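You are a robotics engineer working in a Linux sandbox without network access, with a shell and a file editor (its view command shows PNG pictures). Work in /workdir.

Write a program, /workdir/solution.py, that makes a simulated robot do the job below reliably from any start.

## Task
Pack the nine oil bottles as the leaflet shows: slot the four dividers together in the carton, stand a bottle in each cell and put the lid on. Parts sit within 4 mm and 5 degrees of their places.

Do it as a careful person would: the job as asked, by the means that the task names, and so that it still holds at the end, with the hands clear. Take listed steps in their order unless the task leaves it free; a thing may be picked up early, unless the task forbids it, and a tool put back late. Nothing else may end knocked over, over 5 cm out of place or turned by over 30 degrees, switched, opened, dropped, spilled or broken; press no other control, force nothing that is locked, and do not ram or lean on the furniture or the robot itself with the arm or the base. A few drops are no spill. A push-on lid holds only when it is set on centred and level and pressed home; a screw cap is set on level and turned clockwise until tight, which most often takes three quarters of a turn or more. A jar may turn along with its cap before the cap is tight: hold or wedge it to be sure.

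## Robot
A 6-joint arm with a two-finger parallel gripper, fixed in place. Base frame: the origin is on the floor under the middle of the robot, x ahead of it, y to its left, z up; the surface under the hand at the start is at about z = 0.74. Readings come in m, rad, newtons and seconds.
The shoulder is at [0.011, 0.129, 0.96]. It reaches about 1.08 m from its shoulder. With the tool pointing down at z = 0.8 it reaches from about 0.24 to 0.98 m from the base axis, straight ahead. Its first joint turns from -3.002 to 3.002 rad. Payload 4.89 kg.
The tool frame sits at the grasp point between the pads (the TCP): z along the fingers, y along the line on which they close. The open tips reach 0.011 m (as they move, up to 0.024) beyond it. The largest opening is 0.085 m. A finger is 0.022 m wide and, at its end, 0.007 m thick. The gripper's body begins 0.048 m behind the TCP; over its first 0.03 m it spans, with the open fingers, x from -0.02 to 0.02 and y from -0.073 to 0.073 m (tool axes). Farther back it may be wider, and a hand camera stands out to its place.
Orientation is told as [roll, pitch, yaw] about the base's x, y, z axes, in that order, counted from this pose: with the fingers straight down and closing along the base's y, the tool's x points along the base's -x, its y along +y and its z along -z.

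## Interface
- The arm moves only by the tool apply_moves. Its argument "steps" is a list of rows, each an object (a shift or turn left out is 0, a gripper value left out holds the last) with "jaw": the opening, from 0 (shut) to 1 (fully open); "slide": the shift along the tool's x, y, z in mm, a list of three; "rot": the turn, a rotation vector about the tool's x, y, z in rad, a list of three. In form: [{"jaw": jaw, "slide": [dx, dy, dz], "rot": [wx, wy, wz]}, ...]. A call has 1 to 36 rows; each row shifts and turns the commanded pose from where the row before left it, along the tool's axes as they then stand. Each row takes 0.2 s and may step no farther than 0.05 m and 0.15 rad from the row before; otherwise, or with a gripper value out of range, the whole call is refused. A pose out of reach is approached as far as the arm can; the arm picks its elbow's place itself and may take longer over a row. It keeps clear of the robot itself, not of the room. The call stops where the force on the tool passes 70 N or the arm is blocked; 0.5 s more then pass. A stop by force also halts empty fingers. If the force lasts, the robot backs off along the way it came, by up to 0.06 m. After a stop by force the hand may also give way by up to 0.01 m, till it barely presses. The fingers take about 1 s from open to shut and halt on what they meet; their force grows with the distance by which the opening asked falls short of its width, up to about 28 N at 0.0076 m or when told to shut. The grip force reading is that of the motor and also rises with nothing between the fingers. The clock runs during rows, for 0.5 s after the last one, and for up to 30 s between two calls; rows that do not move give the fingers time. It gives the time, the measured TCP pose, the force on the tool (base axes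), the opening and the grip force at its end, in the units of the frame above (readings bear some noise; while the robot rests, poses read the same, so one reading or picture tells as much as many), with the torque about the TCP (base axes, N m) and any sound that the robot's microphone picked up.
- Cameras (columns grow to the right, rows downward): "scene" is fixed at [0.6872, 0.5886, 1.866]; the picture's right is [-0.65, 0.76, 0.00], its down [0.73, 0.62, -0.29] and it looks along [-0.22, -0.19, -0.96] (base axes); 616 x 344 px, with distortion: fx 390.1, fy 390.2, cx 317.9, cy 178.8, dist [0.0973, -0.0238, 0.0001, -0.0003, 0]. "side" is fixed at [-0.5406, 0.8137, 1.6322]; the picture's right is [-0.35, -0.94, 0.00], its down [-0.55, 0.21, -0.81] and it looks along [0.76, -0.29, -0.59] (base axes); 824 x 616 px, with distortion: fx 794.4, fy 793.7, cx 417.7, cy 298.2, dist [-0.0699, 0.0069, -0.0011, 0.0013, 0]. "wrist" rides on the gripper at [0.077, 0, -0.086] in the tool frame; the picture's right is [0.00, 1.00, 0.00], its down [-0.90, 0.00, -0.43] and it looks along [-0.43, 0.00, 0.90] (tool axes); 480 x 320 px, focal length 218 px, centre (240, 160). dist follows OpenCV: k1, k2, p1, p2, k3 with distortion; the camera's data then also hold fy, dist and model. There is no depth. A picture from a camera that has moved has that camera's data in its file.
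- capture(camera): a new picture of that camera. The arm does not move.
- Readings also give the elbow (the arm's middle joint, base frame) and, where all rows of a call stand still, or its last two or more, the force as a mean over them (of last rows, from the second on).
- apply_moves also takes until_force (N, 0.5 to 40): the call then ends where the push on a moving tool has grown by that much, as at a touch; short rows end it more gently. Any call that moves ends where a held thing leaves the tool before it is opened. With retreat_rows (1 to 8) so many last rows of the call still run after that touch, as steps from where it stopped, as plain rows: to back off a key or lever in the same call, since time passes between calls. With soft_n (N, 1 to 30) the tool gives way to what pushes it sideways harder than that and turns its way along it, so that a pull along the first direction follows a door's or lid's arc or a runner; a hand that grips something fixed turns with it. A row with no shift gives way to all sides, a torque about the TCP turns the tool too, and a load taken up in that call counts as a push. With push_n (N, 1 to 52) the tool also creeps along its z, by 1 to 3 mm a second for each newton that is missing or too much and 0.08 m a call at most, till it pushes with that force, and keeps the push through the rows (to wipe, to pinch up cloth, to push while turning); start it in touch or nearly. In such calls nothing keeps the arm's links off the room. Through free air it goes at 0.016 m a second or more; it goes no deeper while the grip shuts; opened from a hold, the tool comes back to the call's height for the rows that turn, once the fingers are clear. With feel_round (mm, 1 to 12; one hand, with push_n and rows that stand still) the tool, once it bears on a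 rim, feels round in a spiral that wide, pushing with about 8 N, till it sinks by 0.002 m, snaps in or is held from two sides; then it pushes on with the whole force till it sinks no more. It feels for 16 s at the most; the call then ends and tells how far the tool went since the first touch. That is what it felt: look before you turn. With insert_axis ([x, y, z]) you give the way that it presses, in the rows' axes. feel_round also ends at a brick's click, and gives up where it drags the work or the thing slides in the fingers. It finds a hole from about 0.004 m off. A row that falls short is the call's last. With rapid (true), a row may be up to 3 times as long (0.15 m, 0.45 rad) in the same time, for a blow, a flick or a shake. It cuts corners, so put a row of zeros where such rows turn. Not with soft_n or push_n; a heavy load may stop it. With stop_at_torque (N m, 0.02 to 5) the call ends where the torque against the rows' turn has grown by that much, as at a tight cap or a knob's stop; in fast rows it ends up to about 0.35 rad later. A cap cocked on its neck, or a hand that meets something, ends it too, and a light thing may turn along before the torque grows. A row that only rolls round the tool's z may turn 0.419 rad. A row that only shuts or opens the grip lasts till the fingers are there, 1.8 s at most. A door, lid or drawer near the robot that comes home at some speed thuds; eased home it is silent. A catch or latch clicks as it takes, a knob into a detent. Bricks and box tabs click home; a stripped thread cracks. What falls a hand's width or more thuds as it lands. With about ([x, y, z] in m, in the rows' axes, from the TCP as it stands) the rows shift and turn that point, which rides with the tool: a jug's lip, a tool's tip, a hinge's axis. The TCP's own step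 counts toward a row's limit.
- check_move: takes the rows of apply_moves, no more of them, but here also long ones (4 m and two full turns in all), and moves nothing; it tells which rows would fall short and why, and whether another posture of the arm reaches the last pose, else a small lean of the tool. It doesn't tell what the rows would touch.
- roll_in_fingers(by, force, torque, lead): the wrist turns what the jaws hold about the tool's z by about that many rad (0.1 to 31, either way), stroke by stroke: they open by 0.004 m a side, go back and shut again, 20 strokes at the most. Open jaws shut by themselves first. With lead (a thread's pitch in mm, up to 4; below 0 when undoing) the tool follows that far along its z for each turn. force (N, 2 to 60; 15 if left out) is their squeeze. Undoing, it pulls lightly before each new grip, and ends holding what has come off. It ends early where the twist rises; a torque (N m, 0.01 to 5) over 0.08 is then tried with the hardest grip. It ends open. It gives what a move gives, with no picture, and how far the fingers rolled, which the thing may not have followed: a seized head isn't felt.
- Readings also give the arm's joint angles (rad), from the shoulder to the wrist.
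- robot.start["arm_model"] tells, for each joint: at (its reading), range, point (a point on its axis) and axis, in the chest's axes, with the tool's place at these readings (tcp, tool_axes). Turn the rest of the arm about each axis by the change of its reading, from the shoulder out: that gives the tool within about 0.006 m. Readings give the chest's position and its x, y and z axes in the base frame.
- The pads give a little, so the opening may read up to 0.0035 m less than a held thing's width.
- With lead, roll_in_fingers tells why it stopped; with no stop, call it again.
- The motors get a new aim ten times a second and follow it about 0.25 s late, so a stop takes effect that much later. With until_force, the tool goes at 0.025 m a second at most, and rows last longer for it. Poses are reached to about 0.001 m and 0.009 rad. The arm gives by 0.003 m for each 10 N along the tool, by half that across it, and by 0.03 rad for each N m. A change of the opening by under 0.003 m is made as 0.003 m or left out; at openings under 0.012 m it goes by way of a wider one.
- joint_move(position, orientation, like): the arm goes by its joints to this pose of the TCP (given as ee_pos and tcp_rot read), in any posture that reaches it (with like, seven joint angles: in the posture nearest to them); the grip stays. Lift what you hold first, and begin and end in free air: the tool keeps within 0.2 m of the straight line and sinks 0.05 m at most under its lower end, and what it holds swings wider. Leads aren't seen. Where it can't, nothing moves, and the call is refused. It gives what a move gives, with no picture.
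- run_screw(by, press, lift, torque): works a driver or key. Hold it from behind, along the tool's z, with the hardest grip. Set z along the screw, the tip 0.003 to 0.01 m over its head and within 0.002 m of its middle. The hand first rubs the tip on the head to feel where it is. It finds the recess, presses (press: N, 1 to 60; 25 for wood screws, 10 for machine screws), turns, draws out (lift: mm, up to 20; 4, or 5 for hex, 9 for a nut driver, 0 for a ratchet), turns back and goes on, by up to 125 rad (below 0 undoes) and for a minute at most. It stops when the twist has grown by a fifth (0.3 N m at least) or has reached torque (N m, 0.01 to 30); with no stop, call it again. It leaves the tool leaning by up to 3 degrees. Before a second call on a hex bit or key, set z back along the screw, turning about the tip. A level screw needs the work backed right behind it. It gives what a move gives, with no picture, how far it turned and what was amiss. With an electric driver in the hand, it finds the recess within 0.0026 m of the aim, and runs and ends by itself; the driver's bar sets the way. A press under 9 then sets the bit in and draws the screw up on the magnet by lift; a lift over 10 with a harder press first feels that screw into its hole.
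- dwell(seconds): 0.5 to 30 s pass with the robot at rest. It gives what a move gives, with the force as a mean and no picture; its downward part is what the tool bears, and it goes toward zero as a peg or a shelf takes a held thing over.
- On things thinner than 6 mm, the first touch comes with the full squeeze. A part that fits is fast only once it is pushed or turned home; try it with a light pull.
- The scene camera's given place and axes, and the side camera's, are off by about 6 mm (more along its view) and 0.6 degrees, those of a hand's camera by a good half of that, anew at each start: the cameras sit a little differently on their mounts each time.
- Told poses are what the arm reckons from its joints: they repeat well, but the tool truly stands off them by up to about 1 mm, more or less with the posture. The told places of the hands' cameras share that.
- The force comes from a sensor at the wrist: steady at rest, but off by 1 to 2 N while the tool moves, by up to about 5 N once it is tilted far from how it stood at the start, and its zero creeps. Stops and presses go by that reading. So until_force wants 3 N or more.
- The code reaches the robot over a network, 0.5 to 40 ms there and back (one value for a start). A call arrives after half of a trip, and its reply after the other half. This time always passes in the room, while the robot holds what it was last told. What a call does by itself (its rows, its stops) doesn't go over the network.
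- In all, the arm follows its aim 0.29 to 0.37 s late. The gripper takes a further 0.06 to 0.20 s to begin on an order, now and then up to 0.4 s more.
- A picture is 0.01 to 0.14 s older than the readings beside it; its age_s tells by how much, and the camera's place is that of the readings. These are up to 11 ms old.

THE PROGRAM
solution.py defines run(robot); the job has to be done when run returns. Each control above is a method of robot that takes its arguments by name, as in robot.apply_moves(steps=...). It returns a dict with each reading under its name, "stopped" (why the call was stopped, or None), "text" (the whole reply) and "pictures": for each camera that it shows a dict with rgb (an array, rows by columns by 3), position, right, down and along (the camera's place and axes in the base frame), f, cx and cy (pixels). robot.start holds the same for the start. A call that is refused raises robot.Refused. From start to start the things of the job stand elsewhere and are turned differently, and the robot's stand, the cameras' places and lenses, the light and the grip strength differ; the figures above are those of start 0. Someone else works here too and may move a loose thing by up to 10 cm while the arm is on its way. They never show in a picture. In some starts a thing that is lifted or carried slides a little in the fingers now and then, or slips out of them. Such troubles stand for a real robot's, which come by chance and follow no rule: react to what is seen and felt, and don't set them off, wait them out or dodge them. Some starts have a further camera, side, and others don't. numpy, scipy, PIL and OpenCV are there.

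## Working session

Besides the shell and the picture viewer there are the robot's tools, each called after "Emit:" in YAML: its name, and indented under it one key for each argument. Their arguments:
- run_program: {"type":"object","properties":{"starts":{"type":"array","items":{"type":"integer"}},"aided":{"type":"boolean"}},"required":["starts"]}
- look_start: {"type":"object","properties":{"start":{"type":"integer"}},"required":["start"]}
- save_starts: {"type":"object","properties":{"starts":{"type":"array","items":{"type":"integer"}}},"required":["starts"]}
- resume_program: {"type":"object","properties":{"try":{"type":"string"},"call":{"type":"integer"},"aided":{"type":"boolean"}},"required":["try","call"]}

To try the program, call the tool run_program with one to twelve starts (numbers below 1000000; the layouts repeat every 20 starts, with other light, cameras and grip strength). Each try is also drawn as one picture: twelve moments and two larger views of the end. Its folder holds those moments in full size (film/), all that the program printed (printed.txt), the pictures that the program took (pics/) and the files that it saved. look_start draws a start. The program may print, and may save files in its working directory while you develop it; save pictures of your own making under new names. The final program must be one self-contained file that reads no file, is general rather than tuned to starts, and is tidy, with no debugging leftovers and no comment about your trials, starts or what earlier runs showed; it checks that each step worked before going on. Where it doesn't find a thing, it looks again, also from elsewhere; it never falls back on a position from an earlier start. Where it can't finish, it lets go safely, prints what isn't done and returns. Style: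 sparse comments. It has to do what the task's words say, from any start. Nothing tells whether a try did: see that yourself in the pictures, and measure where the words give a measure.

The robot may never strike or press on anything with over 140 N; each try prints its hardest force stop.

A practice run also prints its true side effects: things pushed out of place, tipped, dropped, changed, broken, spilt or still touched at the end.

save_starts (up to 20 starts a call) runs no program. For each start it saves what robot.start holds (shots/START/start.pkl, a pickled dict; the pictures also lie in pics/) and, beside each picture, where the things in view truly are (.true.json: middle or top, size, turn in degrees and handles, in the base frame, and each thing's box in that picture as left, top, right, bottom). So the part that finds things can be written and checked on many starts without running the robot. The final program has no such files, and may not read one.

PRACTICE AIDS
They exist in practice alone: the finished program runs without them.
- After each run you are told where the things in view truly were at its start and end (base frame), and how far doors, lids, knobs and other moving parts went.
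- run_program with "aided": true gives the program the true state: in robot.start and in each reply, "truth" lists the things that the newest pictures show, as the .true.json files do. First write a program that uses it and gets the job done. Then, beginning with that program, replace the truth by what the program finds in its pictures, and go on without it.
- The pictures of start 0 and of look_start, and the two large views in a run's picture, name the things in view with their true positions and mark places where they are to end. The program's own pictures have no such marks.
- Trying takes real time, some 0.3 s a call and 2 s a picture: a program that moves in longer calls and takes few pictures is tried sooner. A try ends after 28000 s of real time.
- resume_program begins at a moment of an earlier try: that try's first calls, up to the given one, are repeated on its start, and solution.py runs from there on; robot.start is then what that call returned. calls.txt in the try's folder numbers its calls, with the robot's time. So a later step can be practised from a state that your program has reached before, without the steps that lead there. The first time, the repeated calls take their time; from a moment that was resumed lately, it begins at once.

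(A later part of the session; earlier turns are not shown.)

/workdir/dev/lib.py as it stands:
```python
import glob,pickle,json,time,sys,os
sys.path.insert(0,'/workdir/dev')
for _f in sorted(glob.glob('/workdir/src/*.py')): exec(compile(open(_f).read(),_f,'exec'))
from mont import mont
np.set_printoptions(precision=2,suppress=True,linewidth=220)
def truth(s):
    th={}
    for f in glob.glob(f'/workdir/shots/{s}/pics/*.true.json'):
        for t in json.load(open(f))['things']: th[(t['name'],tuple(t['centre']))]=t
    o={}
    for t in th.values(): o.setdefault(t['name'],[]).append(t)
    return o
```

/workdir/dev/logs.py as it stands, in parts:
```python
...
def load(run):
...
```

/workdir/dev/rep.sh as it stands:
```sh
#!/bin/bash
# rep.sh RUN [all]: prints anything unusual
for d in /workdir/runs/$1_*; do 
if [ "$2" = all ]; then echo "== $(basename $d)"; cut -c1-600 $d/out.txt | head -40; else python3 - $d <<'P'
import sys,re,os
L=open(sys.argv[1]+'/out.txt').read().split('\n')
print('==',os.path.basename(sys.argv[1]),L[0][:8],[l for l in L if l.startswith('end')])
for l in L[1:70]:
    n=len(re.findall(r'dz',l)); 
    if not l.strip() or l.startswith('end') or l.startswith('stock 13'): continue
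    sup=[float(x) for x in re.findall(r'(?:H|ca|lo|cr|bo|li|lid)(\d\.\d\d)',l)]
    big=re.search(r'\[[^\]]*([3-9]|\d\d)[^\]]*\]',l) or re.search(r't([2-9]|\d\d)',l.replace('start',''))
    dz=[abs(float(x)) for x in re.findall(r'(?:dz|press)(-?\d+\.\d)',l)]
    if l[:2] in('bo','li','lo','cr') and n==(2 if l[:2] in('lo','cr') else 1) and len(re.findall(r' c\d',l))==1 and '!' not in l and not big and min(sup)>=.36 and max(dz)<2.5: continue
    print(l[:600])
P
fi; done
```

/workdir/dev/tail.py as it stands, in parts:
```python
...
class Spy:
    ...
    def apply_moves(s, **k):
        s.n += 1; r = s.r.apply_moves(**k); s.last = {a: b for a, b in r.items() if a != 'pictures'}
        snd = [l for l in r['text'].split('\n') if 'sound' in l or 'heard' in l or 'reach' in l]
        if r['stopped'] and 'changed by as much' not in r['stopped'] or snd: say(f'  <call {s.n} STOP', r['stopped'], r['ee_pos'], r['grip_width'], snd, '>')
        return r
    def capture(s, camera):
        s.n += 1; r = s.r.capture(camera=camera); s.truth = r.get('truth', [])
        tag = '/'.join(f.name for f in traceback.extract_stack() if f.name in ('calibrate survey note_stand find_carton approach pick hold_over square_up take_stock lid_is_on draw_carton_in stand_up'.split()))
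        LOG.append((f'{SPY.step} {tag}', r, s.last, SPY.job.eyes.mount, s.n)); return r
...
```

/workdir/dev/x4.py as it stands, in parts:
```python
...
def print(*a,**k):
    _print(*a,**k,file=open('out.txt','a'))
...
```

Emit:
run_program:
  starts: [75,76,77,78,79,80,81,82,83,84,85,86]
  aided: true

```text
start 75: the program ran to its end; ended at 865 s after 480 calls; force stops 0; side effects: none; picture: runs/021_start75/film.png
truly, at the start (base frame, m): bottle carton middle [0.626, 0.428, 0.776], turned -44.0 degrees; long divider middle [0.731, 0.104, 0.778], turned -50.0 degrees; cross divider middle [0.784, 0.147, 0.778], turned -50.0 degrees; long divider middle [0.758, 0.126, 0.778], turned -50.0 degrees; cross divider middle [0.81, 0.169, 0.778], turned -50.0 degrees; oil bottle middle [0.563, 0.585, 0.794], turned -100.0 degrees; oil bottle middle [0.381, 0.519, 0.794], turned 3.0 degrees; oil bottle middle [0.407, 0.642, 0.794], turned 37.0 degrees; oil bottle middle [0.317, 0.632, 0.794], turned -149.0 degrees; oil bottle middle [0.593, 0.787, 0.794], turned 152.0 degrees; oil bottle middle [0.483, 0.543, 0.794], turned 12.0 degrees; oil bottle middle [0.591, 0.258, 0.794], turned -178.0 degrees; oil bottle middle [0.442, 0.464, 0.794], turned 177.0 degrees; oil bottle middle [0.807, 0.441, 0.794], turned 161.0 degrees; carton lid middle [1.035, 0.302, 0.789], turned -38.0 degrees
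truly, at the end (base frame, m): bottle carton middle [0.624, 0.428, 0.776], turned -43.0 degrees; long divider middle [0.606, 0.408, 0.776], turned 137.0 degrees; cross divider middle [0.605, 0.447, 0.776], turned 47.0 degrees; long divider middle [0.644, 0.448, 0.776], turned 137.0 degrees; cross divider middle [0.645, 0.41, 0.776], turned -133.0 degrees; oil bottle middle [0.623, 0.506, 0.798], turned -107.0 degrees; oil bottle middle [0.628, 0.351, 0.798], turned -23.0 degrees; oil bottle middle [0.666, 0.39, 0.798], turned 8.0 degrees; oil bottle middle [0.586, 0.467, 0.798], turned -132.0 degrees; oil bottle middle [0.702, 0.43, 0.798], turned 130.0 degrees; oil bottle middle [0.624, 0.428, 0.798], turned -43.0 degrees; oil bottle middle [0.547, 0.428, 0.798], turned -119.0 degrees; oil bottle middle [0.587, 0.388, 0.798], turned 120.0 degrees; oil bottle middle [0.662, 0.468, 0.798], turned 124.0 degrees; carton lid middle [0.625, 0.428, 0.835], turned -43.0 degrees; divider stand middle [0.772, 0.137, 0.752], turned -49.0 degrees
Done: the dividers and the nine bottles are in the carton, and the lid is on.

start 76: the program ran to its end; ended at 737 s after 447 calls; force stops 0; side effects: none; picture: runs/021_start76/film.png
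truly, at the start (base frame, m): bottle carton middle [0.604, 0.398, 0.776], turned -49.0 degrees; long divider middle [0.624, 0.151, 0.778], turned -58.0 degrees; cross divider middle [0.681, 0.188, 0.778], turned -58.0 degrees; long divider middle [0.653, 0.17, 0.778], turned -58.0 degrees; cross divider middle [0.71, 0.206, 0.778], turned -58.0 degrees; oil bottle middle [0.392, 0.351, 0.794], turned 85.0 degrees; oil bottle middle [0.183, 0.606, 0.794], turned -143.0 degrees; oil bottle middle [0.386, 0.592, 0.794], turned 11.0 degrees; oil bottle middle [0.506, 0.798, 0.794], turned -80.0 degrees; oil bottle middle [0.484, 0.702, 0.794], turned 56.0 degrees; oil bottle middle [0.316, 0.449, 0.794], turned -18.0 degrees; oil bottle middle [0.2, 0.716, 0.794], turned 123.0 degrees; oil bottle middle [0.485, 0.488, 0.794], turned -124.0 degrees; oil bottle middle [0.53, 0.552, 0.794], turned 109.0 degrees; carton lid middle [0.924, 0.312, 0.789], turned -1.0 degrees
truly, at the end (base frame, m): bottle carton middle [0.603, 0.4, 0.776], turned -50.0 degrees; long divider middle [0.582, 0.382, 0.776], turned 130.0 degrees; cross divider middle [0.585, 0.421, 0.776], turned -140.0 degrees; long divider middle [0.624, 0.418, 0.776], turned 130.0 degrees; cross divider middle [0.621, 0.38, 0.776], turned -139.0 degrees; oil bottle middle [0.527, 0.407, 0.798], turned 123.0 degrees; oil bottle middle [0.597, 0.323, 0.798], turned 170.0 degrees; oil bottle middle [0.605, 0.401, 0.798], turned 30.0 degrees; oil bottle middle [0.68, 0.392, 0.798], turned -109.0 degrees; oil bottle middle [0.647, 0.436, 0.798], turned 76.0 degrees; oil bottle middle [0.561, 0.365, 0.798], turned 1.0 degrees; oil bottle middle [0.61, 0.478, 0.798], turned 128.0 degrees; oil bottle middle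 [0.567, 0.442, 0.798], turned -89.0 degrees; oil bottle middle [0.639, 0.357, 0.798], turned 91.0 degrees; carton lid middle [0.602, 0.4, 0.835], turned -50.0 degrees; divider stand middle [0.667, 0.179, 0.752], turned -58.0 degrees
Done: the dividers and the nine bottles are in the carton, and the lid is on.

start 77: the program ran to its end; ended at 905 s after 458 calls; force stops 1, the hardest at 70 N; side effects: none; picture: runs/021_start77/film.png
truly, at the start (base frame, m): bottle carton middle [0.679, 0.458, 0.776], turned -125.0 degrees; long divider middle [0.809, 0.096, 0.778], turned -45.0 degrees; cross divider middle [0.857, 0.144, 0.778], turned -45.0 degrees; long divider middle [0.833, 0.12, 0.778], turned -45.0 degrees; cross divider middle [0.881, 0.168, 0.778], turned -45.0 degrees; oil bottle middle [0.672, 0.263, 0.794], turned 47.0 degrees; oil bottle middle [0.404, 0.439, 0.794], turned -56.0 degrees; oil bottle middle [0.341, 0.665, 0.794], turned 152.0 degrees; oil bottle middle [0.569, 0.272, 0.794], turned -102.0 degrees; oil bottle middle [0.508, 0.365, 0.794], turned -50.0 degrees; oil bottle middle [0.504, 0.491, 0.794], turned 17.0 degrees; oil bottle middle [0.421, 0.701, 0.794], turned -61.0 degrees; oil bottle middle [0.424, 0.576, 0.794], turned 17.0 degrees; oil bottle middle [0.51, 0.74, 0.794], turned -170.0 degrees; carton lid middle [0.97, 0.446, 0.789], turned 136.0 degrees
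truly, at the end (base frame, m): bottle carton middle [0.68, 0.463, 0.776], turned -125.0 degrees; long divider middle [0.658, 0.479, 0.776], turned 55.0 degrees; cross divider middle [0.696, 0.485, 0.776], turned 145.0 degrees; long divider middle [0.703, 0.448, 0.776], turned 55.0 degrees; cross divider middle [0.665, 0.44, 0.776], turned 146.0 degrees; oil bottle middle [0.679, 0.462, 0.798], turned 31.0 degrees; oil bottle middle [0.603, 0.45, 0.798], turned -97.0 degrees; oil bottle middle [0.666, 0.539, 0.798], turned 84.0 degrees; oil bottle middle [0.648, 0.417, 0.798], turned -124.0 degrees; oil bottle middle [0.694, 0.386, 0.798], turned -57.0 degrees; oil bottle middle [0.635, 0.494, 0.798], turned -33.0 degrees; oil bottle middle [0.711, 0.507, 0.798], turned -115.0 degrees; oil bottle middle [0.725, 0.432, 0.798], turned -7.0 degrees; oil bottle middle [0.756, 0.476, 0.798], turned 165.0 degrees; carton lid middle [0.679, 0.464, 0.835], turned 55.0 degrees; leaflet middle [0.764, 0.731, 0.873], turned -47.0 degrees
Done: the dividers and the nine bottles are in the carton, and the lid is on.

start 78: the program ran to its end; ended at 955 s after 576 calls; force stops 0; side effects: none; picture: runs/021_start78/film.png
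truly, at the start (base frame, m): bottle carton middle [0.713, 0.537, 0.776], turned -45.0 degrees; long divider middle [0.826, 0.066, 0.778], turned -51.0 degrees; cross divider middle [0.879, 0.108, 0.778], turned -51.0 degrees; long divider middle [0.853, 0.087, 0.778], turned -51.0 degrees; cross divider middle [0.906, 0.13, 0.778], turned -51.0 degrees; oil bottle middle [0.758, 0.233, 0.794], turned -102.0 degrees; oil bottle middle [0.498, 0.44, 0.794], turned -151.0 degrees; oil bottle middle [0.368, 0.525, 0.794], turned -177.0 degrees; oil bottle middle [0.521, 0.616, 0.794], turned 46.0 degrees; oil bottle middle [0.355, 0.657, 0.794], turned 136.0 degrees; oil bottle middle [0.681, 0.317, 0.794], turned 54.0 degrees; oil bottle middle [0.478, 0.555, 0.794], turned -24.0 degrees; oil bottle middle [0.498, 0.692, 0.794], turned 114.0 degrees; oil bottle middle [0.703, 0.718, 0.794], turned 133.0 degrees; carton lid middle [1.005, 0.245, 0.789], turned 38.0 degrees; divider stand middle [0.866, 0.098, 0.752], turned -51.0 degrees
truly, at the end (base frame, m): bottle carton middle [0.712, 0.538, 0.776], turned -45.0 degrees; long divider middle [0.692, 0.519, 0.776], turned 135.0 degrees; cross divider middle [0.693, 0.558, 0.776], turned -135.0 degrees; long divider middle [0.731, 0.557, 0.776], turned 135.0 degrees; cross divider middle [0.731, 0.519, 0.776], turned -135.0 degrees; oil bottle middle [0.713, 0.615, 0.798], turned -37.0 degrees; oil bottle middle [0.674, 0.577, 0.798], turned -110.0 degrees; oil bottle middle [0.71, 0.46, 0.798], turned 158.0 degrees; oil bottle middle [0.751, 0.576, 0.798], turned 76.0 degrees; oil bottle middle [0.751, 0.498, 0.798], turned 106.0 degrees; oil bottle middle [0.672, 0.499, 0.798], turned 111.0 degrees; oil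 bottle middle [0.712, 0.537, 0.798], turned 6.0 degrees; oil bottle middle [0.634, 0.538, 0.798], turned 140.0 degrees; oil bottle middle [0.79, 0.537, 0.798], turned 121.0 degrees; carton lid middle [0.712, 0.537, 0.835], turned -45.0 degrees; leaflet middle [0.996, 0.639, 0.873], turned -47.0 degrees
Done: the dividers and the nine bottles are in the carton, and the lid is on.

start 79: the program ran to its end; ended at 769 s after 457 calls; force stops 0; side effects: none; picture: runs/021_start79/film.png
truly, at the start (base frame, m): bottle carton middle [0.808, 0.503, 0.776], turned -70.0 degrees; long divider middle [0.837, 0.136, 0.778], turned -42.0 degrees; cross divider middle [0.882, 0.187, 0.778], turned -42.0 degrees; long divider middle [0.859, 0.161, 0.778], turned -42.0 degrees; cross divider middle [0.904, 0.212, 0.778], turned -42.0 degrees; oil bottle middle [0.567, 0.538, 0.794], turned -87.0 degrees; oil bottle middle [0.478, 0.572, 0.794], turned -87.0 degrees; oil bottle middle [0.614, 0.796, 0.794], turned -20.0 degrees; oil bottle middle [0.592, 0.708, 0.794], turned -15.0 degrees; oil bottle middle [0.611, 0.438, 0.794], turned -107.0 degrees; oil bottle middle [0.753, 0.693, 0.794], turned 109.0 degrees; oil bottle middle [0.639, 0.335, 0.794], turned 111.0 degrees; oil bottle middle [0.382, 0.666, 0.794], turned -100.0 degrees; oil bottle middle [0.641, 0.624, 0.794], turned 12.0 degrees; carton lid middle [1.016, 0.324, 0.789], turned -40.0 degrees
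truly, at the end (base frame, m): bottle carton middle [0.803, 0.502, 0.776], turned -70.0 degrees; long divider middle [0.777, 0.493, 0.776], turned 110.0 degrees; cross divider middle [0.794, 0.528, 0.776], turned -160.0 degrees; long divider middle [0.829, 0.512, 0.776], turned -70.0 degrees; cross divider middle [0.811, 0.476, 0.776], turned 20.0 degrees; oil bottle middle [0.822, 0.45, 0.798], turned -74.0 degrees; oil bottle middle [0.733, 0.534, 0.798], turned -103.0 degrees; oil bottle middle [0.836, 0.571, 0.798], turned -39.0 degrees; oil bottle middle [0.874, 0.467, 0.798], turned -9.0 degrees; oil bottle middle [0.752, 0.482, 0.798], turned -96.0 degrees; oil bottle middle [0.855, 0.52, 0.798], turned 126.0 degrees; oil bottle middle [0.771, 0.43, 0.798], turned 141.0 degrees; oil bottle middle [0.802, 0.501, 0.798], turned -115.0 degrees; oil bottle middle [0.784, 0.554, 0.798], turned 2.0 degrees; carton lid middle [0.803, 0.501, 0.835], turned -70.0 degrees; leaflet middle [1.012, 0.707, 0.873], turned -43.0 degrees
Done: the dividers and the nine bottles are in the carton, and the lid is on.

start 80: the program ran to its end; ended at 749 s after 444 calls; force stops 0; side effects: none; picture: runs/021_start80/film.png
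truly, at the start (base frame, m): bottle carton middle [0.568, 0.452, 0.776], turned -47.0 degrees; long divider middle [0.637, 0.113, 0.778], turned -47.0 degrees; cross divider middle [0.687, 0.159, 0.778], turned -47.0 degrees; long divider middle [0.662, 0.136, 0.778], turned -47.0 degrees; cross divider middle [0.712, 0.182, 0.778], turned -47.0 degrees; oil bottle middle [0.356, 0.802, 0.794], turned -64.0 degrees; oil bottle middle [0.44, 0.517, 0.794], turned 123.0 degrees; oil bottle middle [0.449, 0.615, 0.794], turned -64.0 degrees; oil bottle middle [0.513, 0.277, 0.794], turned -100.0 degrees; oil bottle middle [0.177, 0.616, 0.794], turned -22.0 degrees; oil bottle middle [0.326, 0.483, 0.794], turned -82.0 degrees; oil bottle middle [0.468, 0.37, 0.794], turned -135.0 degrees; oil bottle middle [0.296, 0.614, 0.794], turned -86.0 degrees; oil bottle middle [0.576, 0.666, 0.794], turned -141.0 degrees; carton lid middle [0.822, 0.319, 0.789], turned -65.0 degrees; divider stand middle [0.675, 0.148, 0.752], turned -47.0 degrees
truly, at the end (base frame, m): bottle carton middle [0.566, 0.453, 0.776], turned -47.0 degrees; long divider middle [0.545, 0.435, 0.776], turned 133.0 degrees; cross divider middle [0.547, 0.473, 0.776], turned -137.0 degrees; long divider middle [0.586, 0.472, 0.776], turned 133.0 degrees; cross divider middle [0.584, 0.434, 0.776], turned -137.0 degrees; oil bottle middle [0.642, 0.451, 0.798], turned -96.0 degrees; oil bottle middle [0.528, 0.493, 0.798], turned 116.0 degrees; oil bottle middle [0.605, 0.49, 0.798], turned -37.0 degrees; oil bottle middle [0.525, 0.416, 0.798], turned -46.0 degrees; oil bottle middle [0.566, 0.453, 0.798], turned -16.0 degrees; oil bottle middle [0.563, 0.376, 0.798], turned -107.0 degrees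; oil bottle middle [0.487, 0.456, 0.798], turned -130.0 degrees; oil bottle middle [0.602, 0.413, 0.798], turned -118.0 degrees; oil bottle middle [0.567, 0.53, 0.798], turned -146.0 degrees; carton lid middle [0.566, 0.453, 0.835], turned 133.0 degrees; divider stand middle [0.674, 0.147, 0.752], turned -47.0 degrees
Done: the dividers and the nine bottles are in the carton, and the lid is on.

start 81: the program ran to its end; ended at 904 s after 479 calls; force stops 0; side effects: none; picture: runs/021_start81/film.png
truly, at the start (base frame, m): bottle carton middle [0.723, 0.395, 0.776], turned -133.0 degrees; long divider middle [0.672, 0.088, 0.778], turned -48.0 degrees; cross divider middle [0.722, 0.133, 0.778], turned -48.0 degrees; long divider middle [0.697, 0.111, 0.778], turned -48.0 degrees; cross divider middle [0.747, 0.156, 0.778], turned -48.0 degrees; oil bottle middle [0.441, 0.419, 0.794], turned -148.0 degrees; oil bottle middle [0.418, 0.554, 0.794], turned 79.0 degrees; oil bottle middle [0.608, 0.6, 0.794], turned 133.0 degrees; oil bottle middle [0.255, 0.677, 0.794], turned -169.0 degrees; oil bottle middle [0.556, 0.309, 0.794], turned 134.0 degrees; oil bottle middle [0.511, 0.641, 0.794], turned -30.0 degrees; oil bottle middle [0.531, 0.537, 0.794], turned -41.0 degrees; oil bottle middle [0.23, 0.541, 0.794], turned 39.0 degrees; oil bottle middle [0.374, 0.722, 0.794], turned -131.0 degrees; carton lid middle [0.935, 0.253, 0.789], turned -66.0 degrees; divider stand middle [0.709, 0.122, 0.752], turned -48.0 degrees
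truly, at the end (base frame, m): bottle carton middle [0.725, 0.398, 0.776], turned -133.0 degrees; long divider middle [0.705, 0.417, 0.776], turned 47.0 degrees; cross divider middle [0.744, 0.418, 0.776], turned 137.0 degrees; long divider middle [0.746, 0.38, 0.776], turned -133.0 degrees; cross divider middle [0.707, 0.378, 0.776], turned 137.0 degrees; oil bottle middle [0.648, 0.396, 0.798], turned 156.0 degrees; oil bottle middle [0.685, 0.437, 0.798], turned 13.0 degrees; oil bottle middle [0.803, 0.401, 0.798], turned 114.0 degrees; oil bottle middle [0.724, 0.399, 0.798], turned 118.0 degrees; oil bottle middle [0.727, 0.321, 0.798], turned 128.0 degrees; oil bottle middle [0.723, 0.476, 0.798], turned -92.0 degrees; oil bottle middle [0.764, 0.361, 0.798], turned -63.0 degrees; oil bottle middle [0.687, 0.357, 0.798], turned -33.0 degrees; oil bottle middle [0.763, 0.439, 0.798], turned 151.0 degrees; carton lid middle [0.726, 0.397, 0.835], turned 47.0 degrees; divider stand middle [0.709, 0.122, 0.752], turned -48.0 degrees
Done: the dividers and the nine bottles are in the carton, and the lid is on.

start 82: the program ran to its end; ended at 868 s after 454 calls; force stops 0; side effects: none; picture: runs/021_start82/film.png
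truly, at the start (base frame, m): bottle carton middle [0.745, 0.424, 0.776], turned -44.0 degrees; long divider middle [0.813, 0.089, 0.778], turned -37.0 degrees; cross divider middle [0.854, 0.144, 0.778], turned -37.0 degrees; long divider middle [0.833, 0.116, 0.778], turned -37.0 degrees; cross divider middle [0.874, 0.171, 0.778], turned -37.0 degrees; oil bottle middle [0.783, 0.605, 0.794], turned -15.0 degrees; oil bottle middle [0.658, 0.612, 0.794], turned -80.0 degrees; oil bottle middle [0.651, 0.304, 0.794], turned -113.0 degrees; oil bottle middle [0.491, 0.491, 0.794], turned -12.0 degrees; oil bottle middle [0.621, 0.851, 0.794], turned -38.0 degrees; oil bottle middle [0.504, 0.646, 0.794], turned 41.0 degrees; oil bottle middle [0.449, 0.569, 0.794], turned 89.0 degrees; oil bottle middle [0.577, 0.451, 0.794], turned 21.0 degrees; oil bottle middle [0.562, 0.351, 0.794], turned -157.0 degrees; carton lid middle [0.99, 0.311, 0.789], turned -32.0 degrees
truly, at the end (base frame, m): bottle carton middle [0.745, 0.425, 0.776], turned -44.0 degrees; long divider middle [0.727, 0.405, 0.776], turned 136.0 degrees; cross divider middle [0.726, 0.444, 0.776], turned 47.0 degrees; long divider middle [0.765, 0.445, 0.776], turned 136.0 degrees; cross divider middle [0.766, 0.406, 0.776], turned -134.0 degrees; oil bottle middle [0.823, 0.426, 0.798], turned -26.0 degrees; oil bottle middle [0.784, 0.465, 0.798], turned -136.0 degrees; oil bottle middle [0.748, 0.347, 0.798], turned -113.0 degrees; oil bottle middle [0.706, 0.386, 0.798], turned -59.0 degrees; oil bottle middle [0.785, 0.386, 0.798], turned -67.0 degrees; oil bottle middle [0.743, 0.502, 0.798], turned -21.0 degrees; oil bottle middle [0.745, 0.426, 0.798], turned 24.0 degrees; oil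 bottle middle [0.706, 0.462, 0.798], turned -27.0 degrees; oil bottle middle [0.668, 0.424, 0.798], turned 160.0 degrees; carton lid middle [0.746, 0.425, 0.835], turned -43.0 degrees; divider stand middle [0.844, 0.131, 0.752], turned -36.0 degrees
Done: the dividers and the nine bottles are in the carton, and the lid is on.

start 83: the program ran to its end; ended at 830 s after 470 calls; force stops 0; side effects: none; picture: runs/021_start83/film.png
truly, at the start (base frame, m): bottle carton middle [0.776, 0.552, 0.776], turned 136.0 degrees; long divider middle [0.657, 0.245, 0.778], turned -42.0 degrees; cross divider middle [0.702, 0.295, 0.778], turned -42.0 degrees; long divider middle [0.679, 0.27, 0.778], turned -42.0 degrees; cross divider middle [0.725, 0.32, 0.778], turned -42.0 degrees; oil bottle middle [0.543, 0.661, 0.794], turned 18.0 degrees; oil bottle middle [0.27, 0.719, 0.794], turned -14.0 degrees; oil bottle middle [0.531, 0.467, 0.794], turned 37.0 degrees; oil bottle middle [0.667, 0.47, 0.794], turned 130.0 degrees; oil bottle middle [0.589, 0.541, 0.794], turned -81.0 degrees; oil bottle middle [0.331, 0.588, 0.794], turned 123.0 degrees; oil bottle middle [0.648, 0.706, 0.794], turned -141.0 degrees; oil bottle middle [0.536, 0.921, 0.794], turned 31.0 degrees; oil bottle middle [0.425, 0.788, 0.794], turned -6.0 degrees; carton lid middle [0.917, 0.31, 0.789], turned 137.0 degrees
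truly, at the end (base frame, m): bottle carton middle [0.766, 0.543, 0.776], turned 137.0 degrees; long divider middle [0.747, 0.523, 0.776], turned -43.0 degrees; cross divider middle [0.746, 0.562, 0.776], turned -133.0 degrees; long divider middle [0.785, 0.563, 0.776], turned 137.0 degrees; cross divider middle [0.786, 0.525, 0.776], turned -133.0 degrees; oil bottle middle [0.764, 0.621, 0.798], turned 48.0 degrees; oil bottle middle [0.725, 0.58, 0.798], turned -3.0 degrees; oil bottle middle [0.729, 0.503, 0.798], turned -14.0 degrees; oil bottle middle [0.806, 0.506, 0.798], turned 126.0 degrees; oil bottle middle [0.765, 0.544, 0.798], turned -132.0 degrees; oil bottle middle [0.689, 0.541, 0.798], turned 141.0 degrees; oil bottle middle [0.843, 0.547, 0.798], turned -156.0 degrees; oil bottle middle [0.769, 0.466, 0.798], turned 0.0 degrees; oil bottle middle [0.803, 0.582, 0.798], turned -77.0 degrees; carton lid middle [0.766, 0.543, 0.835], turned 137.0 degrees; leaflet middle [0.891, 0.749, 0.873], turned -49.0 degrees
Done: the dividers and the nine bottles are in the carton, and the lid is on.

start 84: the program ran to its end; ended at 1131 s after 609 calls; force stops 0; side effects: none; picture: runs/021_start84/film.png
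truly, at the start (base frame, m): bottle carton middle [0.765, 0.328, 0.776], turned -44.0 degrees; long divider middle [0.871, 0.02, 0.778], turned -16.0 degrees; cross divider middle [0.89, 0.085, 0.778], turned -16.0 degrees; long divider middle [0.88, 0.053, 0.778], turned -16.0 degrees; cross divider middle [0.899, 0.118, 0.778], turned -16.0 degrees; oil bottle middle [0.484, 0.432, 0.794], turned -3.0 degrees; oil bottle middle [0.653, 0.622, 0.794], turned -146.0 degrees; oil bottle middle [0.523, 0.52, 0.794], turned -119.0 degrees; oil bottle middle [0.861, 0.458, 0.794], turned 153.0 degrees; oil bottle middle [0.704, 0.46, 0.794], turned -139.0 degrees; oil bottle middle [0.571, 0.278, 0.794], turned -26.0 degrees; oil bottle middle [0.613, 0.547, 0.794], turned -92.0 degrees; oil bottle middle [0.769, 0.512, 0.794], turned 135.0 degrees; oil bottle middle [0.459, 0.593, 0.794], turned 140.0 degrees; carton lid middle [1.077, 0.249, 0.789], turned 73.0 degrees
truly, at the end (base frame, m): bottle carton middle [0.764, 0.331, 0.776], turned -44.0 degrees; long divider middle [0.745, 0.312, 0.776], turned 136.0 degrees; cross divider middle [0.784, 0.313, 0.776], turned 46.0 degrees; long divider middle [0.783, 0.351, 0.776], turned 136.0 degrees; cross divider middle [0.745, 0.35, 0.776], turned 45.0 degrees; oil bottle middle [0.726, 0.291, 0.798], turned -54.0 degrees; oil bottle middle [0.764, 0.409, 0.798], turned 155.0 degrees; oil bottle middle [0.765, 0.254, 0.798], turned -147.0 degrees; oil bottle middle [0.842, 0.332, 0.798], turned 146.0 degrees; oil bottle middle [0.803, 0.292, 0.798], turned -153.0 degrees; oil bottle middle [0.688, 0.33, 0.798], turned -73.0 degrees; oil bottle middle [0.765, 0.33, 0.798], turned -141.0 degrees; oil bottle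 middle [0.803, 0.37, 0.798], turned 97.0 degrees; oil bottle middle [0.724, 0.369, 0.798], turned 85.0 degrees; carton lid middle [0.766, 0.332, 0.835], turned 136.0 degrees; divider stand middle [0.885, 0.07, 0.752], turned -16.0 degrees
Done: the dividers and the nine bottles are in the carton, and the lid is on.

start 85: the program ran to its end; ended at 760 s after 452 calls; force stops 0; side effects: none; picture: runs/021_start85/film.png
truly, at the start (base frame, m): bottle carton middle [0.592, 0.341, 0.776], turned -108.0 degrees; long divider middle [0.75, 0.061, 0.778], turned -18.0 degrees; cross divider middle [0.771, 0.126, 0.778], turned -18.0 degrees; long divider middle [0.761, 0.093, 0.778], turned -18.0 degrees; cross divider middle [0.782, 0.158, 0.778], turned -18.0 degrees; oil bottle middle [0.431, 0.487, 0.794], turned 172.0 degrees; oil bottle middle [0.346, 0.605, 0.794], turned 30.0 degrees; oil bottle middle [0.378, 0.396, 0.794], turned -176.0 degrees; oil bottle middle [0.48, 0.572, 0.794], turned -13.0 degrees; oil bottle middle [0.618, 0.592, 0.794], turned 45.0 degrees; oil bottle middle [0.538, 0.652, 0.794], turned 166.0 degrees; oil bottle middle [0.73, 0.459, 0.794], turned -116.0 degrees; oil bottle middle [0.563, 0.794, 0.794], turned 75.0 degrees; oil bottle middle [0.237, 0.608, 0.794], turned 99.0 degrees; carton lid middle [0.966, 0.274, 0.789], turned -118.0 degrees
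truly, at the end (base frame, m): bottle carton middle [0.593, 0.343, 0.776], turned -108.0 degrees; long divider middle [0.568, 0.352, 0.776], turned 73.0 degrees; cross divider middle [0.602, 0.369, 0.776], turned 163.0 degrees; long divider middle [0.62, 0.335, 0.776], turned 72.0 degrees; cross divider middle [0.586, 0.317, 0.776], turned 163.0 degrees; oil bottle middle [0.577, 0.289, 0.798], turned 135.0 degrees; oil bottle middle [0.629, 0.273, 0.798], turned -10.0 degrees; oil bottle middle [0.524, 0.307, 0.798], turned 152.0 degrees; oil bottle middle [0.594, 0.343, 0.798], turned -48.0 degrees; oil bottle middle [0.61, 0.396, 0.798], turned 5.0 degrees; oil bottle middle [0.557, 0.412, 0.798], turned 119.0 degrees; oil bottle middle [0.647, 0.326, 0.798], turned -121.0 degrees; oil bottle middle [0.662, 0.378, 0.798], turned 49.0 degrees; oil bottle middle [0.541, 0.36, 0.798], turned 48.0 degrees; carton lid middle [0.593, 0.343, 0.835], turned 73.0 degrees; divider stand middle [0.766, 0.109, 0.752], turned -18.0 degrees
Done: the dividers and the nine bottles are in the carton, and the lid is on.

start 86: the program ran to its end; ended at 813 s after 461 calls; force stops 0; side effects: none; picture: runs/021_start86/film.png
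truly, at the start (base frame, m): bottle carton middle [0.725, 0.295, 0.776], turned -145.0 degrees; long divider middle [0.745, 0.008, 0.778], turned -48.0 degrees; cross divider middle [0.796, 0.054, 0.778], turned -48.0 degrees; long divider middle [0.771, 0.031, 0.778], turned -48.0 degrees; cross divider middle [0.821, 0.076, 0.778], turned -48.0 degrees; oil bottle middle [0.445, 0.631, 0.794], turned 50.0 degrees; oil bottle middle [0.484, 0.303, 0.794], turned -148.0 degrees; oil bottle middle [0.437, 0.401, 0.794], turned 105.0 degrees; oil bottle middle [0.344, 0.438, 0.794], turned -159.0 degrees; oil bottle middle [0.479, 0.477, 0.794], turned -144.0 degrees; oil bottle middle [0.401, 0.517, 0.794], turned -117.0 degrees; oil bottle middle [0.591, 0.518, 0.794], turned 44.0 degrees; oil bottle middle [0.622, 0.577, 0.794], turned 135.0 degrees; oil bottle middle [0.523, 0.559, 0.794], turned 99.0 degrees; carton lid middle [1.048, 0.264, 0.789], turned -51.0 degrees
truly, at the end (base frame, m): bottle carton middle [0.725, 0.298, 0.776], turned -145.0 degrees; long divider middle [0.71, 0.321, 0.776], turned 35.0 degrees; cross divider middle [0.748, 0.314, 0.776], turned -55.0 degrees; long divider middle [0.742, 0.276, 0.776], turned 35.0 degrees; cross divider middle [0.704, 0.282, 0.776], turned 126.0 degrees; oil bottle middle [0.739, 0.376, 0.798], turned 63.0 degrees; oil bottle middle [0.648, 0.311, 0.798], turned 162.0 degrees; oil bottle middle [0.713, 0.222, 0.798], turned 77.0 degrees; oil bottle middle [0.681, 0.267, 0.798], turned 125.0 degrees; oil bottle middle [0.726, 0.298, 0.798], turned 148.0 degrees; oil bottle middle [0.695, 0.344, 0.798], turned -102.0 degrees; oil bottle middle [0.77, 0.331, 0.798], turned -19.0 degrees; oil bottle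 middle [0.802, 0.284, 0.798], turned 110.0 degrees; oil bottle middle [0.758, 0.255, 0.798], turned 69.0 degrees; carton lid middle [0.726, 0.298, 0.835], turned -144.0 degrees; divider stand middle [0.783, 0.042, 0.752], turned -48.0 degrees
Done: the dividers and the nine bottles are in the carton, and the lid is on.
```

```bash
cd /workdir && dev/rep.sh 021
```

```text
== 021_start75 cal0.91  ['end 864.8 cpu 15']
lo0@10/33 c0.1/5 lo1.00[0 0 1] lo0.91[0 0 1] H[ 1 -1  5] H[0 0 5] ca0.95[1 0 0] dz4.3 H[0 0 0]t1 ca0.70[0 0 0] dz-0.1 press-0.9 
lo1@15/72 c0.1/5 lo0.92[-1  1  1] lo0.74[0 0 1] H[ 0  0 14] H[-1 -1 15] ca1.00[ 1 -1  0] dz14.4 H[-1  0  0] ca0.86[0 0 0] dz0.0 press-0.9 
cr3@25/151 c0.0/10 cr0.95[-1  0  1] cr0.86[0 0 1] H[0 0 0] H[-1  1  6]t1 ca1.00[-1 -1  0] dz5.9 H[-1  0  3]t1 ca0.93[-1  0  0] dz3.4 press-1.0 
bo5@35/214 c0.2/20 bo1.00[1 0 0] bo0.91[1 0 0] H0.58d[  0   0 -12][ 1  0 -1] H0.81d[  0   0 -12][ 1  0 -1] ca0.91[-1  1  0] dz-0.9 ca1.00[-1  0  0] bo0.90[0 1 0] 
bo8@50/291 c0.2/20 bo1.00[1 1 0] bo0.86[1 1 0] H0.62[ 0  1 -1] H0.76d[ 0  0 -5][1 0 0] ca0.95[0 0 0] dz-0.2 ca0.89[0 0 0] bo0.95[0 1 1] 
bo11@65/368 c0.2/20 bo1.00[1 0 0] bo0.88[ 1  0 -1] H0.79[0 0 0] H0.88[ 1  0 -3] ca0.82[0 0 0] dz-2.4 ca0.89[0 0 0] bo0.90[0 1 1] 
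stock 12 
bo12@76/423 c0.4/20 bo0.50[1 0 0] bo0.55[1 0 0] H0.80[ 1 -1  0] H0.86d[ 0  0 -3][ 1  0 -2]t1 ca0.92[-1 -1  0] dz-2.2 ca0.80[-1 -1  0] bo0.78[0 0 0] 
li13@82/453 c3.6/33 li0.81[1 1 1] li0.79[1 0 0] H0.57d[ 1 -2 -6]a4[0 1 0]t5 H0.29! dz-0.7 lid1.00 True 
== 021_start76 cal0.93  ['end 736.9 cpu 15']
bo4@31/192 c0.0/20 bo1.00[ 0 -1  0] bo0.97[ 0 -1  0] H0.82[ 0 -1  1] H0.88d[1 0 3][ 0 -1  1] ca1.00[0 1 0] dz1.2 ca0.92[1 0 0] bo1.00[1 0 0] 
== 021_start77 cal0.89  ['end 904.7 cpu 14']
lo0@10/33 c0.1/5 lo1.00[-1  0  0] lo0.72[-2 -1  0] H[-1  0 -2] H[-1  1 -2] ca0.84[1 0 0]   <call 50 STOP stopped in row 26: the force on the tool passed its limit at 70 N (the readings are from after the stop); the commanded pose is now the measured one [0.6113, 0.5063, 0.8651] 0.0029 [] >
dz-2.1 H[-1  0 -1] ca0.93[ 0  1 -1] dz0.6 press-0.2 
== 021_start78 cal0.90  ['end 955.4 cpu 20']
lo1@15/73 c0.1/5 lo1.00[0 0 0] lo0.95[0 0 0] H[-1  0 -1] H[-1  1  4]t1 ca0.92[1 0 0] dz4.5 H[-1  0 -1] ca0.67[ 0  0 -1] dz0.5 press-0.1 
bo5@35/215 c0.2/20 bo1.00[ 0  0 -1] bo0.94[ 0  0 -1] H0.88[ 1  1 -1]   <call 228 STOP stopped in row 5: the held thing left the tool; the commanded pose is now the measured one [0.5195, 0.6265, 0.9826] 0.0 ['heard: thud'] >
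  FAILED the arm stopped on its way: stopped in row 5: the held thing left the tool; the commanded pose is now the measured one pic 38 call 228
stock 5 
bo5@39/234 c0.2/20 bo1.00[ 0  0 -1] bo0.96[ 0  0 -1] H0.45a2[1 0 0] H0.79a2[ 1  0 -1]t2 ca1.00[-1  1 -1] dz0.6 ca0.97[ 0  1 -1] bo1.00[ 0  0 -1] 
bo8@54/309 c0.2/20 bo1.00[ 1  0 -1] bo0.94[ 1  0 -1]   <call 319 STOP stopped in row 10: the held thing left the tool; the commanded pose is now the measured one [0.6783, 0.3162, 0.9258] 0.0 [] >
  FAILED the bottle slipped out of the fingers pic 56 call 319
stock 8 
up@84/446 survey {'li': 1, 'fa': 1} c3.4/5 fa0.63[ 0  0 -1]t90 fa0.69[ 0  0 -1]t90 survey {'li': 1} 
up@96/494 survey {'li': 1, 'fa': 1} c0.3/30 fa0.92[0 0 0]t90 fa0.71[-1  1  1]t90 survey {'li': 1, 'bo': 1} 
== 021_start79 cal0.94  ['end 769.4 cpu 11']
bo4@31/202 c0.0/20 bo1.00[ 0  0 -1] bo0.97[0 0 0] H0.77[0 0 0] H0.77d[0 0 3][-1  0  0]t1 ca0.96[ 0  1 -1] dz1.8 ca0.89[0 0 0] bo1.00[0 0 0] 
== 021_start80 cal0.92  ['end 748.5 cpu 12']
lo0@10/33 c0.1/5 lo1.00[-1  0  0] lo0.92[-1  0  0] H[-2  0 -1] H[ 0  0 -1] ca0.80[ 1 -1 -1] dz-0.9 H[-1  1  0] ca0.76[1 0 0] dz2.5 press0.1 
lo1@15/72 c0.1/5 lo0.79[0 0 0] lo0.90[0 0 0] H[-1  0 -1] H[ 0  0 -1] ca0.71[ 0 -1  0] dz-0.0 H[0 0 6] ca0.84[1 0 0] dz6.3 press0.1 
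== 021_start81 cal0.87  ['end 904.3 cpu 14']
cr2@21/112 c0.1/5 cr1.00[0 0 0] cr0.94[0 0 0] H[ 0 -1  0] H[0 0 4] ca0.81[0 0 0] dz4.0 H[0 1 0] ca0.80[-1  0  0] dz0.0 press-0.7 
bo5@36/217 c0.2/20 bo1.00[ 1  1 -1] bo0.88[ 1  1 -1] H0.77d[ 0  0 -3][ 1  1 -2] H0.64d[ 1  0 -3][ 1  0 -3] ca1.00[-1  0 -1] dz-1.9 ca1.00[-1  0 -1] bo1.00[-1  0  0] 
li13@77/432 c3.3/22 li0.86[0 0 0] li0.79[0 0 0] H0.74[ 0 -1 -1] H0.47d[1 0 4][ 1 -3  3]t2 dz34.8 H0.36! dz34.3 H0.37! dz33.8 H0.46a4[ 0  0 -1]t4 dz-0.2 lid1.00 True 
== 021_start82 cal0.78  ['end 868.3 cpu 14']
lo0@9/30 c0.1/5 lo1.00[0 1 1] lo0.85[0 1 1] H[0 0 1] H[ 0 -1  4] ca0.73[ 0 -1  0] dz2.4 H[0 0 1] ca0.86[0 0 0] dz0.2 press-0.6 
cr2@19/109 c0.1/5 cr1.00[-1 -1  1] cr1.00[0 0 1] H[0 0 0] H[0 0 4] ca0.89[ 0 -1  0] dz3.7 H[0 0 0] ca0.83[ 0 -1  0] dz0.0 press-0.3 
bo8@49/290 c0.2/20 bo1.00[0 0 0] bo0.94[0 0 0] H0.92d[ 0  0 -4][0 1 2]t1 H0.86d[ 0  0 -4][0 0 3]t1 ca1.00[0 0 0] dz2.3 ca1.00[0 0 0] bo1.00[0 0 0] 
bo11@64/369 c0.3/15 bo1.00[0 1 0] bo0.91[0 1 0] H0.94[0 1 0] H0.86d[0 0 3][-1  0  2] ca1.00[0 0 0] dz1.3 ca0.95[0 0 0] bo0.83[0 1 0] 
bo12@69/395 c0.2/20 bo1.00[0 0 0] bo0.94[0 0 0] H0.91d[0 0 3][0 0 2] H0.85[0 0 1]t1 ca1.00[ 0 -1  0] dz0.3 ca1.00[ 0 -1  0] bo1.00[1 0 0] 
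== 021_start83 cal0.92  ['end 829.6 cpu 13']
== 021_start84 cal0.85  ['end 1130.8 cpu 21']
lo1@15/72 c0.1/5 lo0.80[0 0 1] lo0.90[ 0 -1  1] H[-1  0  0] H[-2  0  0] ca0.93[0 0 0] dz-0.1 H[-1  0  7]t1 ca0.86[0 0 1] dz6.5 press-0.6 
cr2@20/111 c0.1/5 cr0.90[ 0 -1  1] cr0.74[-1 -1  1]   <call 121 STOP stopped in row 10: the held thing left the tool; the commanded pose is now the measured one [0.8896, 0.085, 0.8923] 0.0 [] >
  FAILED the cross divider slipped out of the fingers pic 22 call 121
stock 2 
cr3@30/174 c0.0/10 cr0.85[-1  0  1]t1 cr0.85[-1  0  1]t1 H[-1  0  1] H[0 0 5]t1 ca0.92[0 0 0] dz5.1 H[0 0 0] ca0.93[1 0 0] dz0.2 press-0.5 
bo4@35/214 c0.0/20 bo0.78[ 0 -1  0] bo0.88[ 0 -1  0] H0.68[0 0 1] H0.64d[ 1  0 -3][ 1  0 -3] ca0.66[0 0 1] dz-3.7 ca1.00[0 0 0] bo0.87[0 0 1] 
bo6@45/265 c0.2/20 bo0.94[ 0 -1  0] bo0.84[ 0 -1 -1] H0.34a2[ 1 -1  0] H0.79d[ 1 -1 -3]a2[ 2  0 -4]t2 ca0.89[0 0 1] dz-4.3 ca0.88[0 0 0] bo0.90[0 0 1] 
bo8@55/318 c0.2/20 bo0.89[ 0 -1  0] bo0.82[ 0 -1  0] H0.57[ 1 -1 -3] H0.68[ 1 -1 -1]t1 ca0.82[0 0 1] dz-1.1 ca0.95[0 0 0] bo0.80[1 0 1] 
bo12@75/423 c0.2/15 bo0.83[ 0 -1  0] bo0.70[ 0 -1  0]   <call 434 STOP stopped in row 12: the held thing left the tool; the commanded pose is now the measured one [0.5701, 0.2776, 0.9689] 0.0 ['heard: thud'] >
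  FAILED the bottle slipped out of the fingers pic 77 call 434
stock 12 survey {'li': 1} 
up@84/458 survey {'li': 1, 'fa': 2} c4.4/10 fa0.55[-1 -1  0]t90 fa0.64[-1 -1  1]t90 survey {'li': 1, 'fa': 1} 
up@96/506 
  FAILED no grip takes the fallen bottle to its place pic 96 call 506
stock 12 survey {'li': 1} 
up@103/527 survey {'li': 1, 'fa': 1} c0.3/30 fa0.81[0 0 1]t90 fa0.65[0 0 1]t90 survey {'li': 1, 'bo': 1} 
bo12@108/554 c0.2/15 bo0.82[1 0 0] bo0.69[ 1 -1  0] H0.67[0 0 0] H0.78[ 1  0 -2] ca0.87[0 0 1] dz-2.6 ca0.80[0 0 0] bo0.90[1 1 0] 
== 021_start85 cal0.90  ['end 759.6 cpu 11']
cr3@26/151 c0.0/10 cr1.00[0 0 0] cr1.00[0 0 0] H[0 0 0]t1 H[ 0 -1  0] ca0.97[ 1  1 -1] dz0.3 H[ 1 -1 -1] ca0.73[0 1 0] dz6.0 press-0.1 
bo7@46/270 c0.2/20 bo1.00[ 0  0 -1] bo0.94[ 0  0 -1] H0.91[ 1  0 -1] H0.91d[ 0  0 -6][ 1  0 -1] ca1.00[0 0 0] dz0.2 ca0.88[0 0 0] bo1.00[0 1 0] 
bo9@56/322 c0.0/20 bo0.98[ 1 -1 -1] bo0.89[ 1  0 -1] H0.77d[ 1  0 -6][ 1  0 -2] H0.89d[ 1  0 -6][ 0  0 -1] ca0.97[ 0  0 -1] dz0.0 ca0.92[ 0  0 -1] bo1.00[0 0 0] 
li13@77/425 c0.4/20 li1.00[ 0 -1 -1] li0.89[ 0  0 -1] H0.92[ 0 -1 -1] H0.87d[-1  0 -3][ 1  0 -1] dz-1.0 lid0.70 True 
== 021_start86 cal0.81  ['end 813.0 cpu 15']
lo0@10/33 c0.1/5 lo0.95[0 1 0] lo1.00[0 0 0] H[ 0  1 -1] H[0 0 7] ca0.83[ 1  0 -1] dz6.0 H[ 1  0 -1]t1 ca0.95[ 0  1 -1] dz-0.0 press0.4 
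lo1@15/71 c0.1/5 lo0.80[-1  0  0] lo1.00[-1  0  0] H[ 0  0 -2] H[ 0  0 -1] ca0.88[ 1  1 -1] dz-0.6 H[0 1 5]t1 ca0.93[ 0  0 -1] dz6.4 press-0.1 
bo8@50/290 c0.2/20 bo1.00[ 0 -1 -1] bo0.96[ 0 -1 -1] H0.40a2[ 1 -1 -1] H0.80a2[ 0 -1 -2]t2 ca0.98[ 1  1 -1] dz-0.6 ca0.98[ 1  1 -1] bo1.00[ 0  1 -1] 
li13@76/424 c3.6/37 li0.69[-1  0 -1] c3.6/37 li0.00! survey {'li': 1} c3.3/22 li0.86[ 0  0 -1] li0.75[ 0  0 -1] H0.79[ 0  0 -2] H0.66[ 0 -1 -2] dz-0.9 lid0.47 True 
```

```bash
cd /workdir && sed -n 44,56p runs/021_start77/calls.txt | cut -c1-250; ls runs/021_start77 runs/021_start77/film; cat dev/show.py; cat dev/logs.py
```

```text
44 96.3 s apply_moves
45 96.3 s capture
46 102.0 s apply_moves
47 102.9 s apply_moves
48 103.0 s capture
49 103.9 s apply_moves
50 109.5 s apply_moves
51 111.5 s apply_moves
52 112.4 s apply_moves
53 112.5 s capture
54 113.4 s apply_moves
55 115.1 s apply_moves
56 117.4 s apply_moves
runs/021_start77:
calls.txt
film
film.png
log.pkl
out.txt
pics
printed.txt
solution.py

runs/021_start77/film:
00_0s.png
01_44s.png
02_69s.png
03_109s.png
04_156s.png
05_197s.png
06_283s.png
07_356s.png
08_515s.png
09_706s.png
10_790s.png
11_905s.png
from lib import *
ims=[];lab=[]
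cols=int(sys.argv[1]); k=float(sys.argv[2])
for arg in sys.argv[3:]:
    run,pat=arg.split(':'); pat=pat.split(',')
    st,L=pickle.load(open(f'/workdir/runs/{run}/log.pkl','rb'))
    for i,(t,s,*_) in enumerate(L):
        cam=list(s['pictures'])[0]
        if any((p.isdigit() and int(p)==i) or (not p.isdigit() and p in t) for p in pat): ims.append(s['pictures'][cam]['rgb'][...,::-1]); lab.append(f'{run[4:]} {i} {t}')
mont(ims[:16],'/workdir/v/a.png',cols,k,1.3,lab)
from lib import *
def tpose(t): return standing(t['centre'],t['foot_top_z'][0],np.radians(t['yaw']))
def load(run):
    st,L=pickle.load(open(f'/workdir/runs/{run}/log.pkl','rb'))
    class R: start=st
    arm=Arm(R); out=[]
    for i,(t,s,r,mount,n) in enumerate(L):
        if 'wrist' not in s['pictures']: continue
        arm.read(r); arm.follow=lambda *a:None; R.capture=staticmethod(lambda camera:s); E=Eyes(R,arm); E.mount=mount; E.spread=ON_TABLE
        v=E.snap(); v.tool=E.tool(v); v.tag=t; v.i=i; v.truth=s.get('truth',[]); v.opening=arm.opening; v.eyes=E; out.append(v)
    return out
def named(v,n): return [t for t in v.truth if t['name']==n]
def draw(v,model,pose,k=2,crop=None):
    im=np.clip(v.rgb[...,::-1]*1.2+(1-v.free[...,None])*[0,0,25],0,255).astype(np.uint8); im=cv2.resize(im,None,fx=k,fy=k,interpolation=cv2.INTER_CUBIC)
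    p,n,uv,c=find_edges(v,model,pose,1.5); q=v.project(apply(pose,p)); ok=c&(abs(((q-uv)*n).sum(1))<.8)
    for a,o in zip(q,ok): cv2.circle(im,tuple(np.round((a+.5)*k-.5).astype(int)),1,(0,255,0) if o else (0,0,255),-1)
    return im
```

```bash
cd /workdir && cp solution.py /tmp/dev_solution.py && cat > solution.py <<'E'
import numpy as np
from scipy.spatial.transform import Rotation
def run(robot):
    r = robot.start
    R = Rotation.from_euler('xyz', r['tcp_rot']).as_matrix() @ np.diag([-1, 1, -1.])
    print(r['ee_pos'], r['contact_force'], r['grip_width'])
    d = (R.T @ [0, 0, -1.]) 
    r = robot.apply_moves(steps=[{'slide': list(d * 2)}] * 19); print(r['ee_pos'], r['contact_force'], r['moment'], r['stopped'])
    for i in range(8):
        r = robot.apply_moves(steps=[{'slide': list(d * 1)}, {}, {}]); print(r['ee_pos'], r['contact_force'], r['moment'], r['grip_width'], r['stopped'])
        if r['stopped']: break
    robot.capture(camera='wrist')
E
python - <<'E'
import pickle
st,L=pickle.load(open('/workdir/runs/021_start77/log.pkl','rb'))
for t,s,r,m,n in L[10:16]:
    print(n,t,r['ee_pos'],r['tcp_rot'],r['contact_force'],r['grip_width'],r['gripper_force'])
    for x in s['truth']:
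        if x['name'] in('long divider','bottle carton'): print('    ',x['name'],x['centre'],x['yaw'],x['tilt'],x['foot_top_z'])
E
```

```text
36 lo0 pick/approach [0.8138, 0.0933, 0.8799] [0.004, 0.091, -0.792] [0.3, 0.4, 0.7] 0.0204 0.0
     bottle carton [0.679, 0.458, 0.776] -125.0 0 [0.74, 0.812]
     long divider [0.809, 0.096, 0.778] -45.0 0 [0.746, 0.81]
     long divider [0.833, 0.12, 0.778] -45.0 0 [0.746, 0.81]
40 lo0 pick/approach [0.8088, 0.0983, 0.8008] [0.003, 0.091, -0.784] [0.3, -0.2, 0.5] 0.0204 0.0
     bottle carton [0.679, 0.458, 0.776] -125.0 0 [0.74, 0.812]
     long divider [0.809, 0.096, 0.778] -45.0 0 [0.746, 0.81]
     long divider [0.833, 0.12, 0.778] -45.0 0 [0.746, 0.81]
45 lo0 pick [0.8086, 0.0977, 0.8908] [-0.002, 0.085, -0.784] [-0.2, 0.3, -0.7] 0.0029 34.4
     bottle carton [0.679, 0.458, 0.776] -125.0 0 [0.74, 0.812]
     long divider [0.809, 0.097, 0.869] -45.0 0 [0.837, 0.901]
     long divider [0.834, 0.121, 0.778] -45.0 0 [0.746, 0.81]
48 lo0 square_up/hold_over [0.6108, 0.5057, 0.9072] [0.003, 0.084, 0.962] [0.5, -0.5, 0.2] 0.0029 34.7
     bottle carton [0.679, 0.458, 0.776] -125.0 0 [0.74, 0.812]
     long divider [0.612, 0.506, 0.885] 55.0 0 [0.853, 0.918]
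     long divider [0.834, 0.121, 0.778] -45.0 0 [0.746, 0.81]
53 lo0 hold_over [0.6573, 0.4743, 0.8862] [-0.002, 0.089, 0.951] [0.2, 0.3, 0.1] 0.0029 35.0
     bottle carton [0.68, 0.458, 0.776] -125.0 0 [0.74, 0.812]
     long divider [0.658, 0.475, 0.865] 54.0 0 [0.832, 0.897]
     long divider [0.834, 0.121, 0.778] -45.0 0 [0.746, 0.81]
74 lo1 pick/approach [0.8365, 0.1153, 0.8795] [0.002, 0.092, -0.792] [0.1, 0.3, 0.5] 0.0199 0.0
     bottle carton [0.681, 0.46, 0.776] -125.0 0 [0.74, 0.812]
     long divider [0.659, 0.476, 0.776] 55.0 0 [0.744, 0.808]
     long divider [0.834, 0.121, 0.778] -45.0 0 [0.746, 0.81]
```

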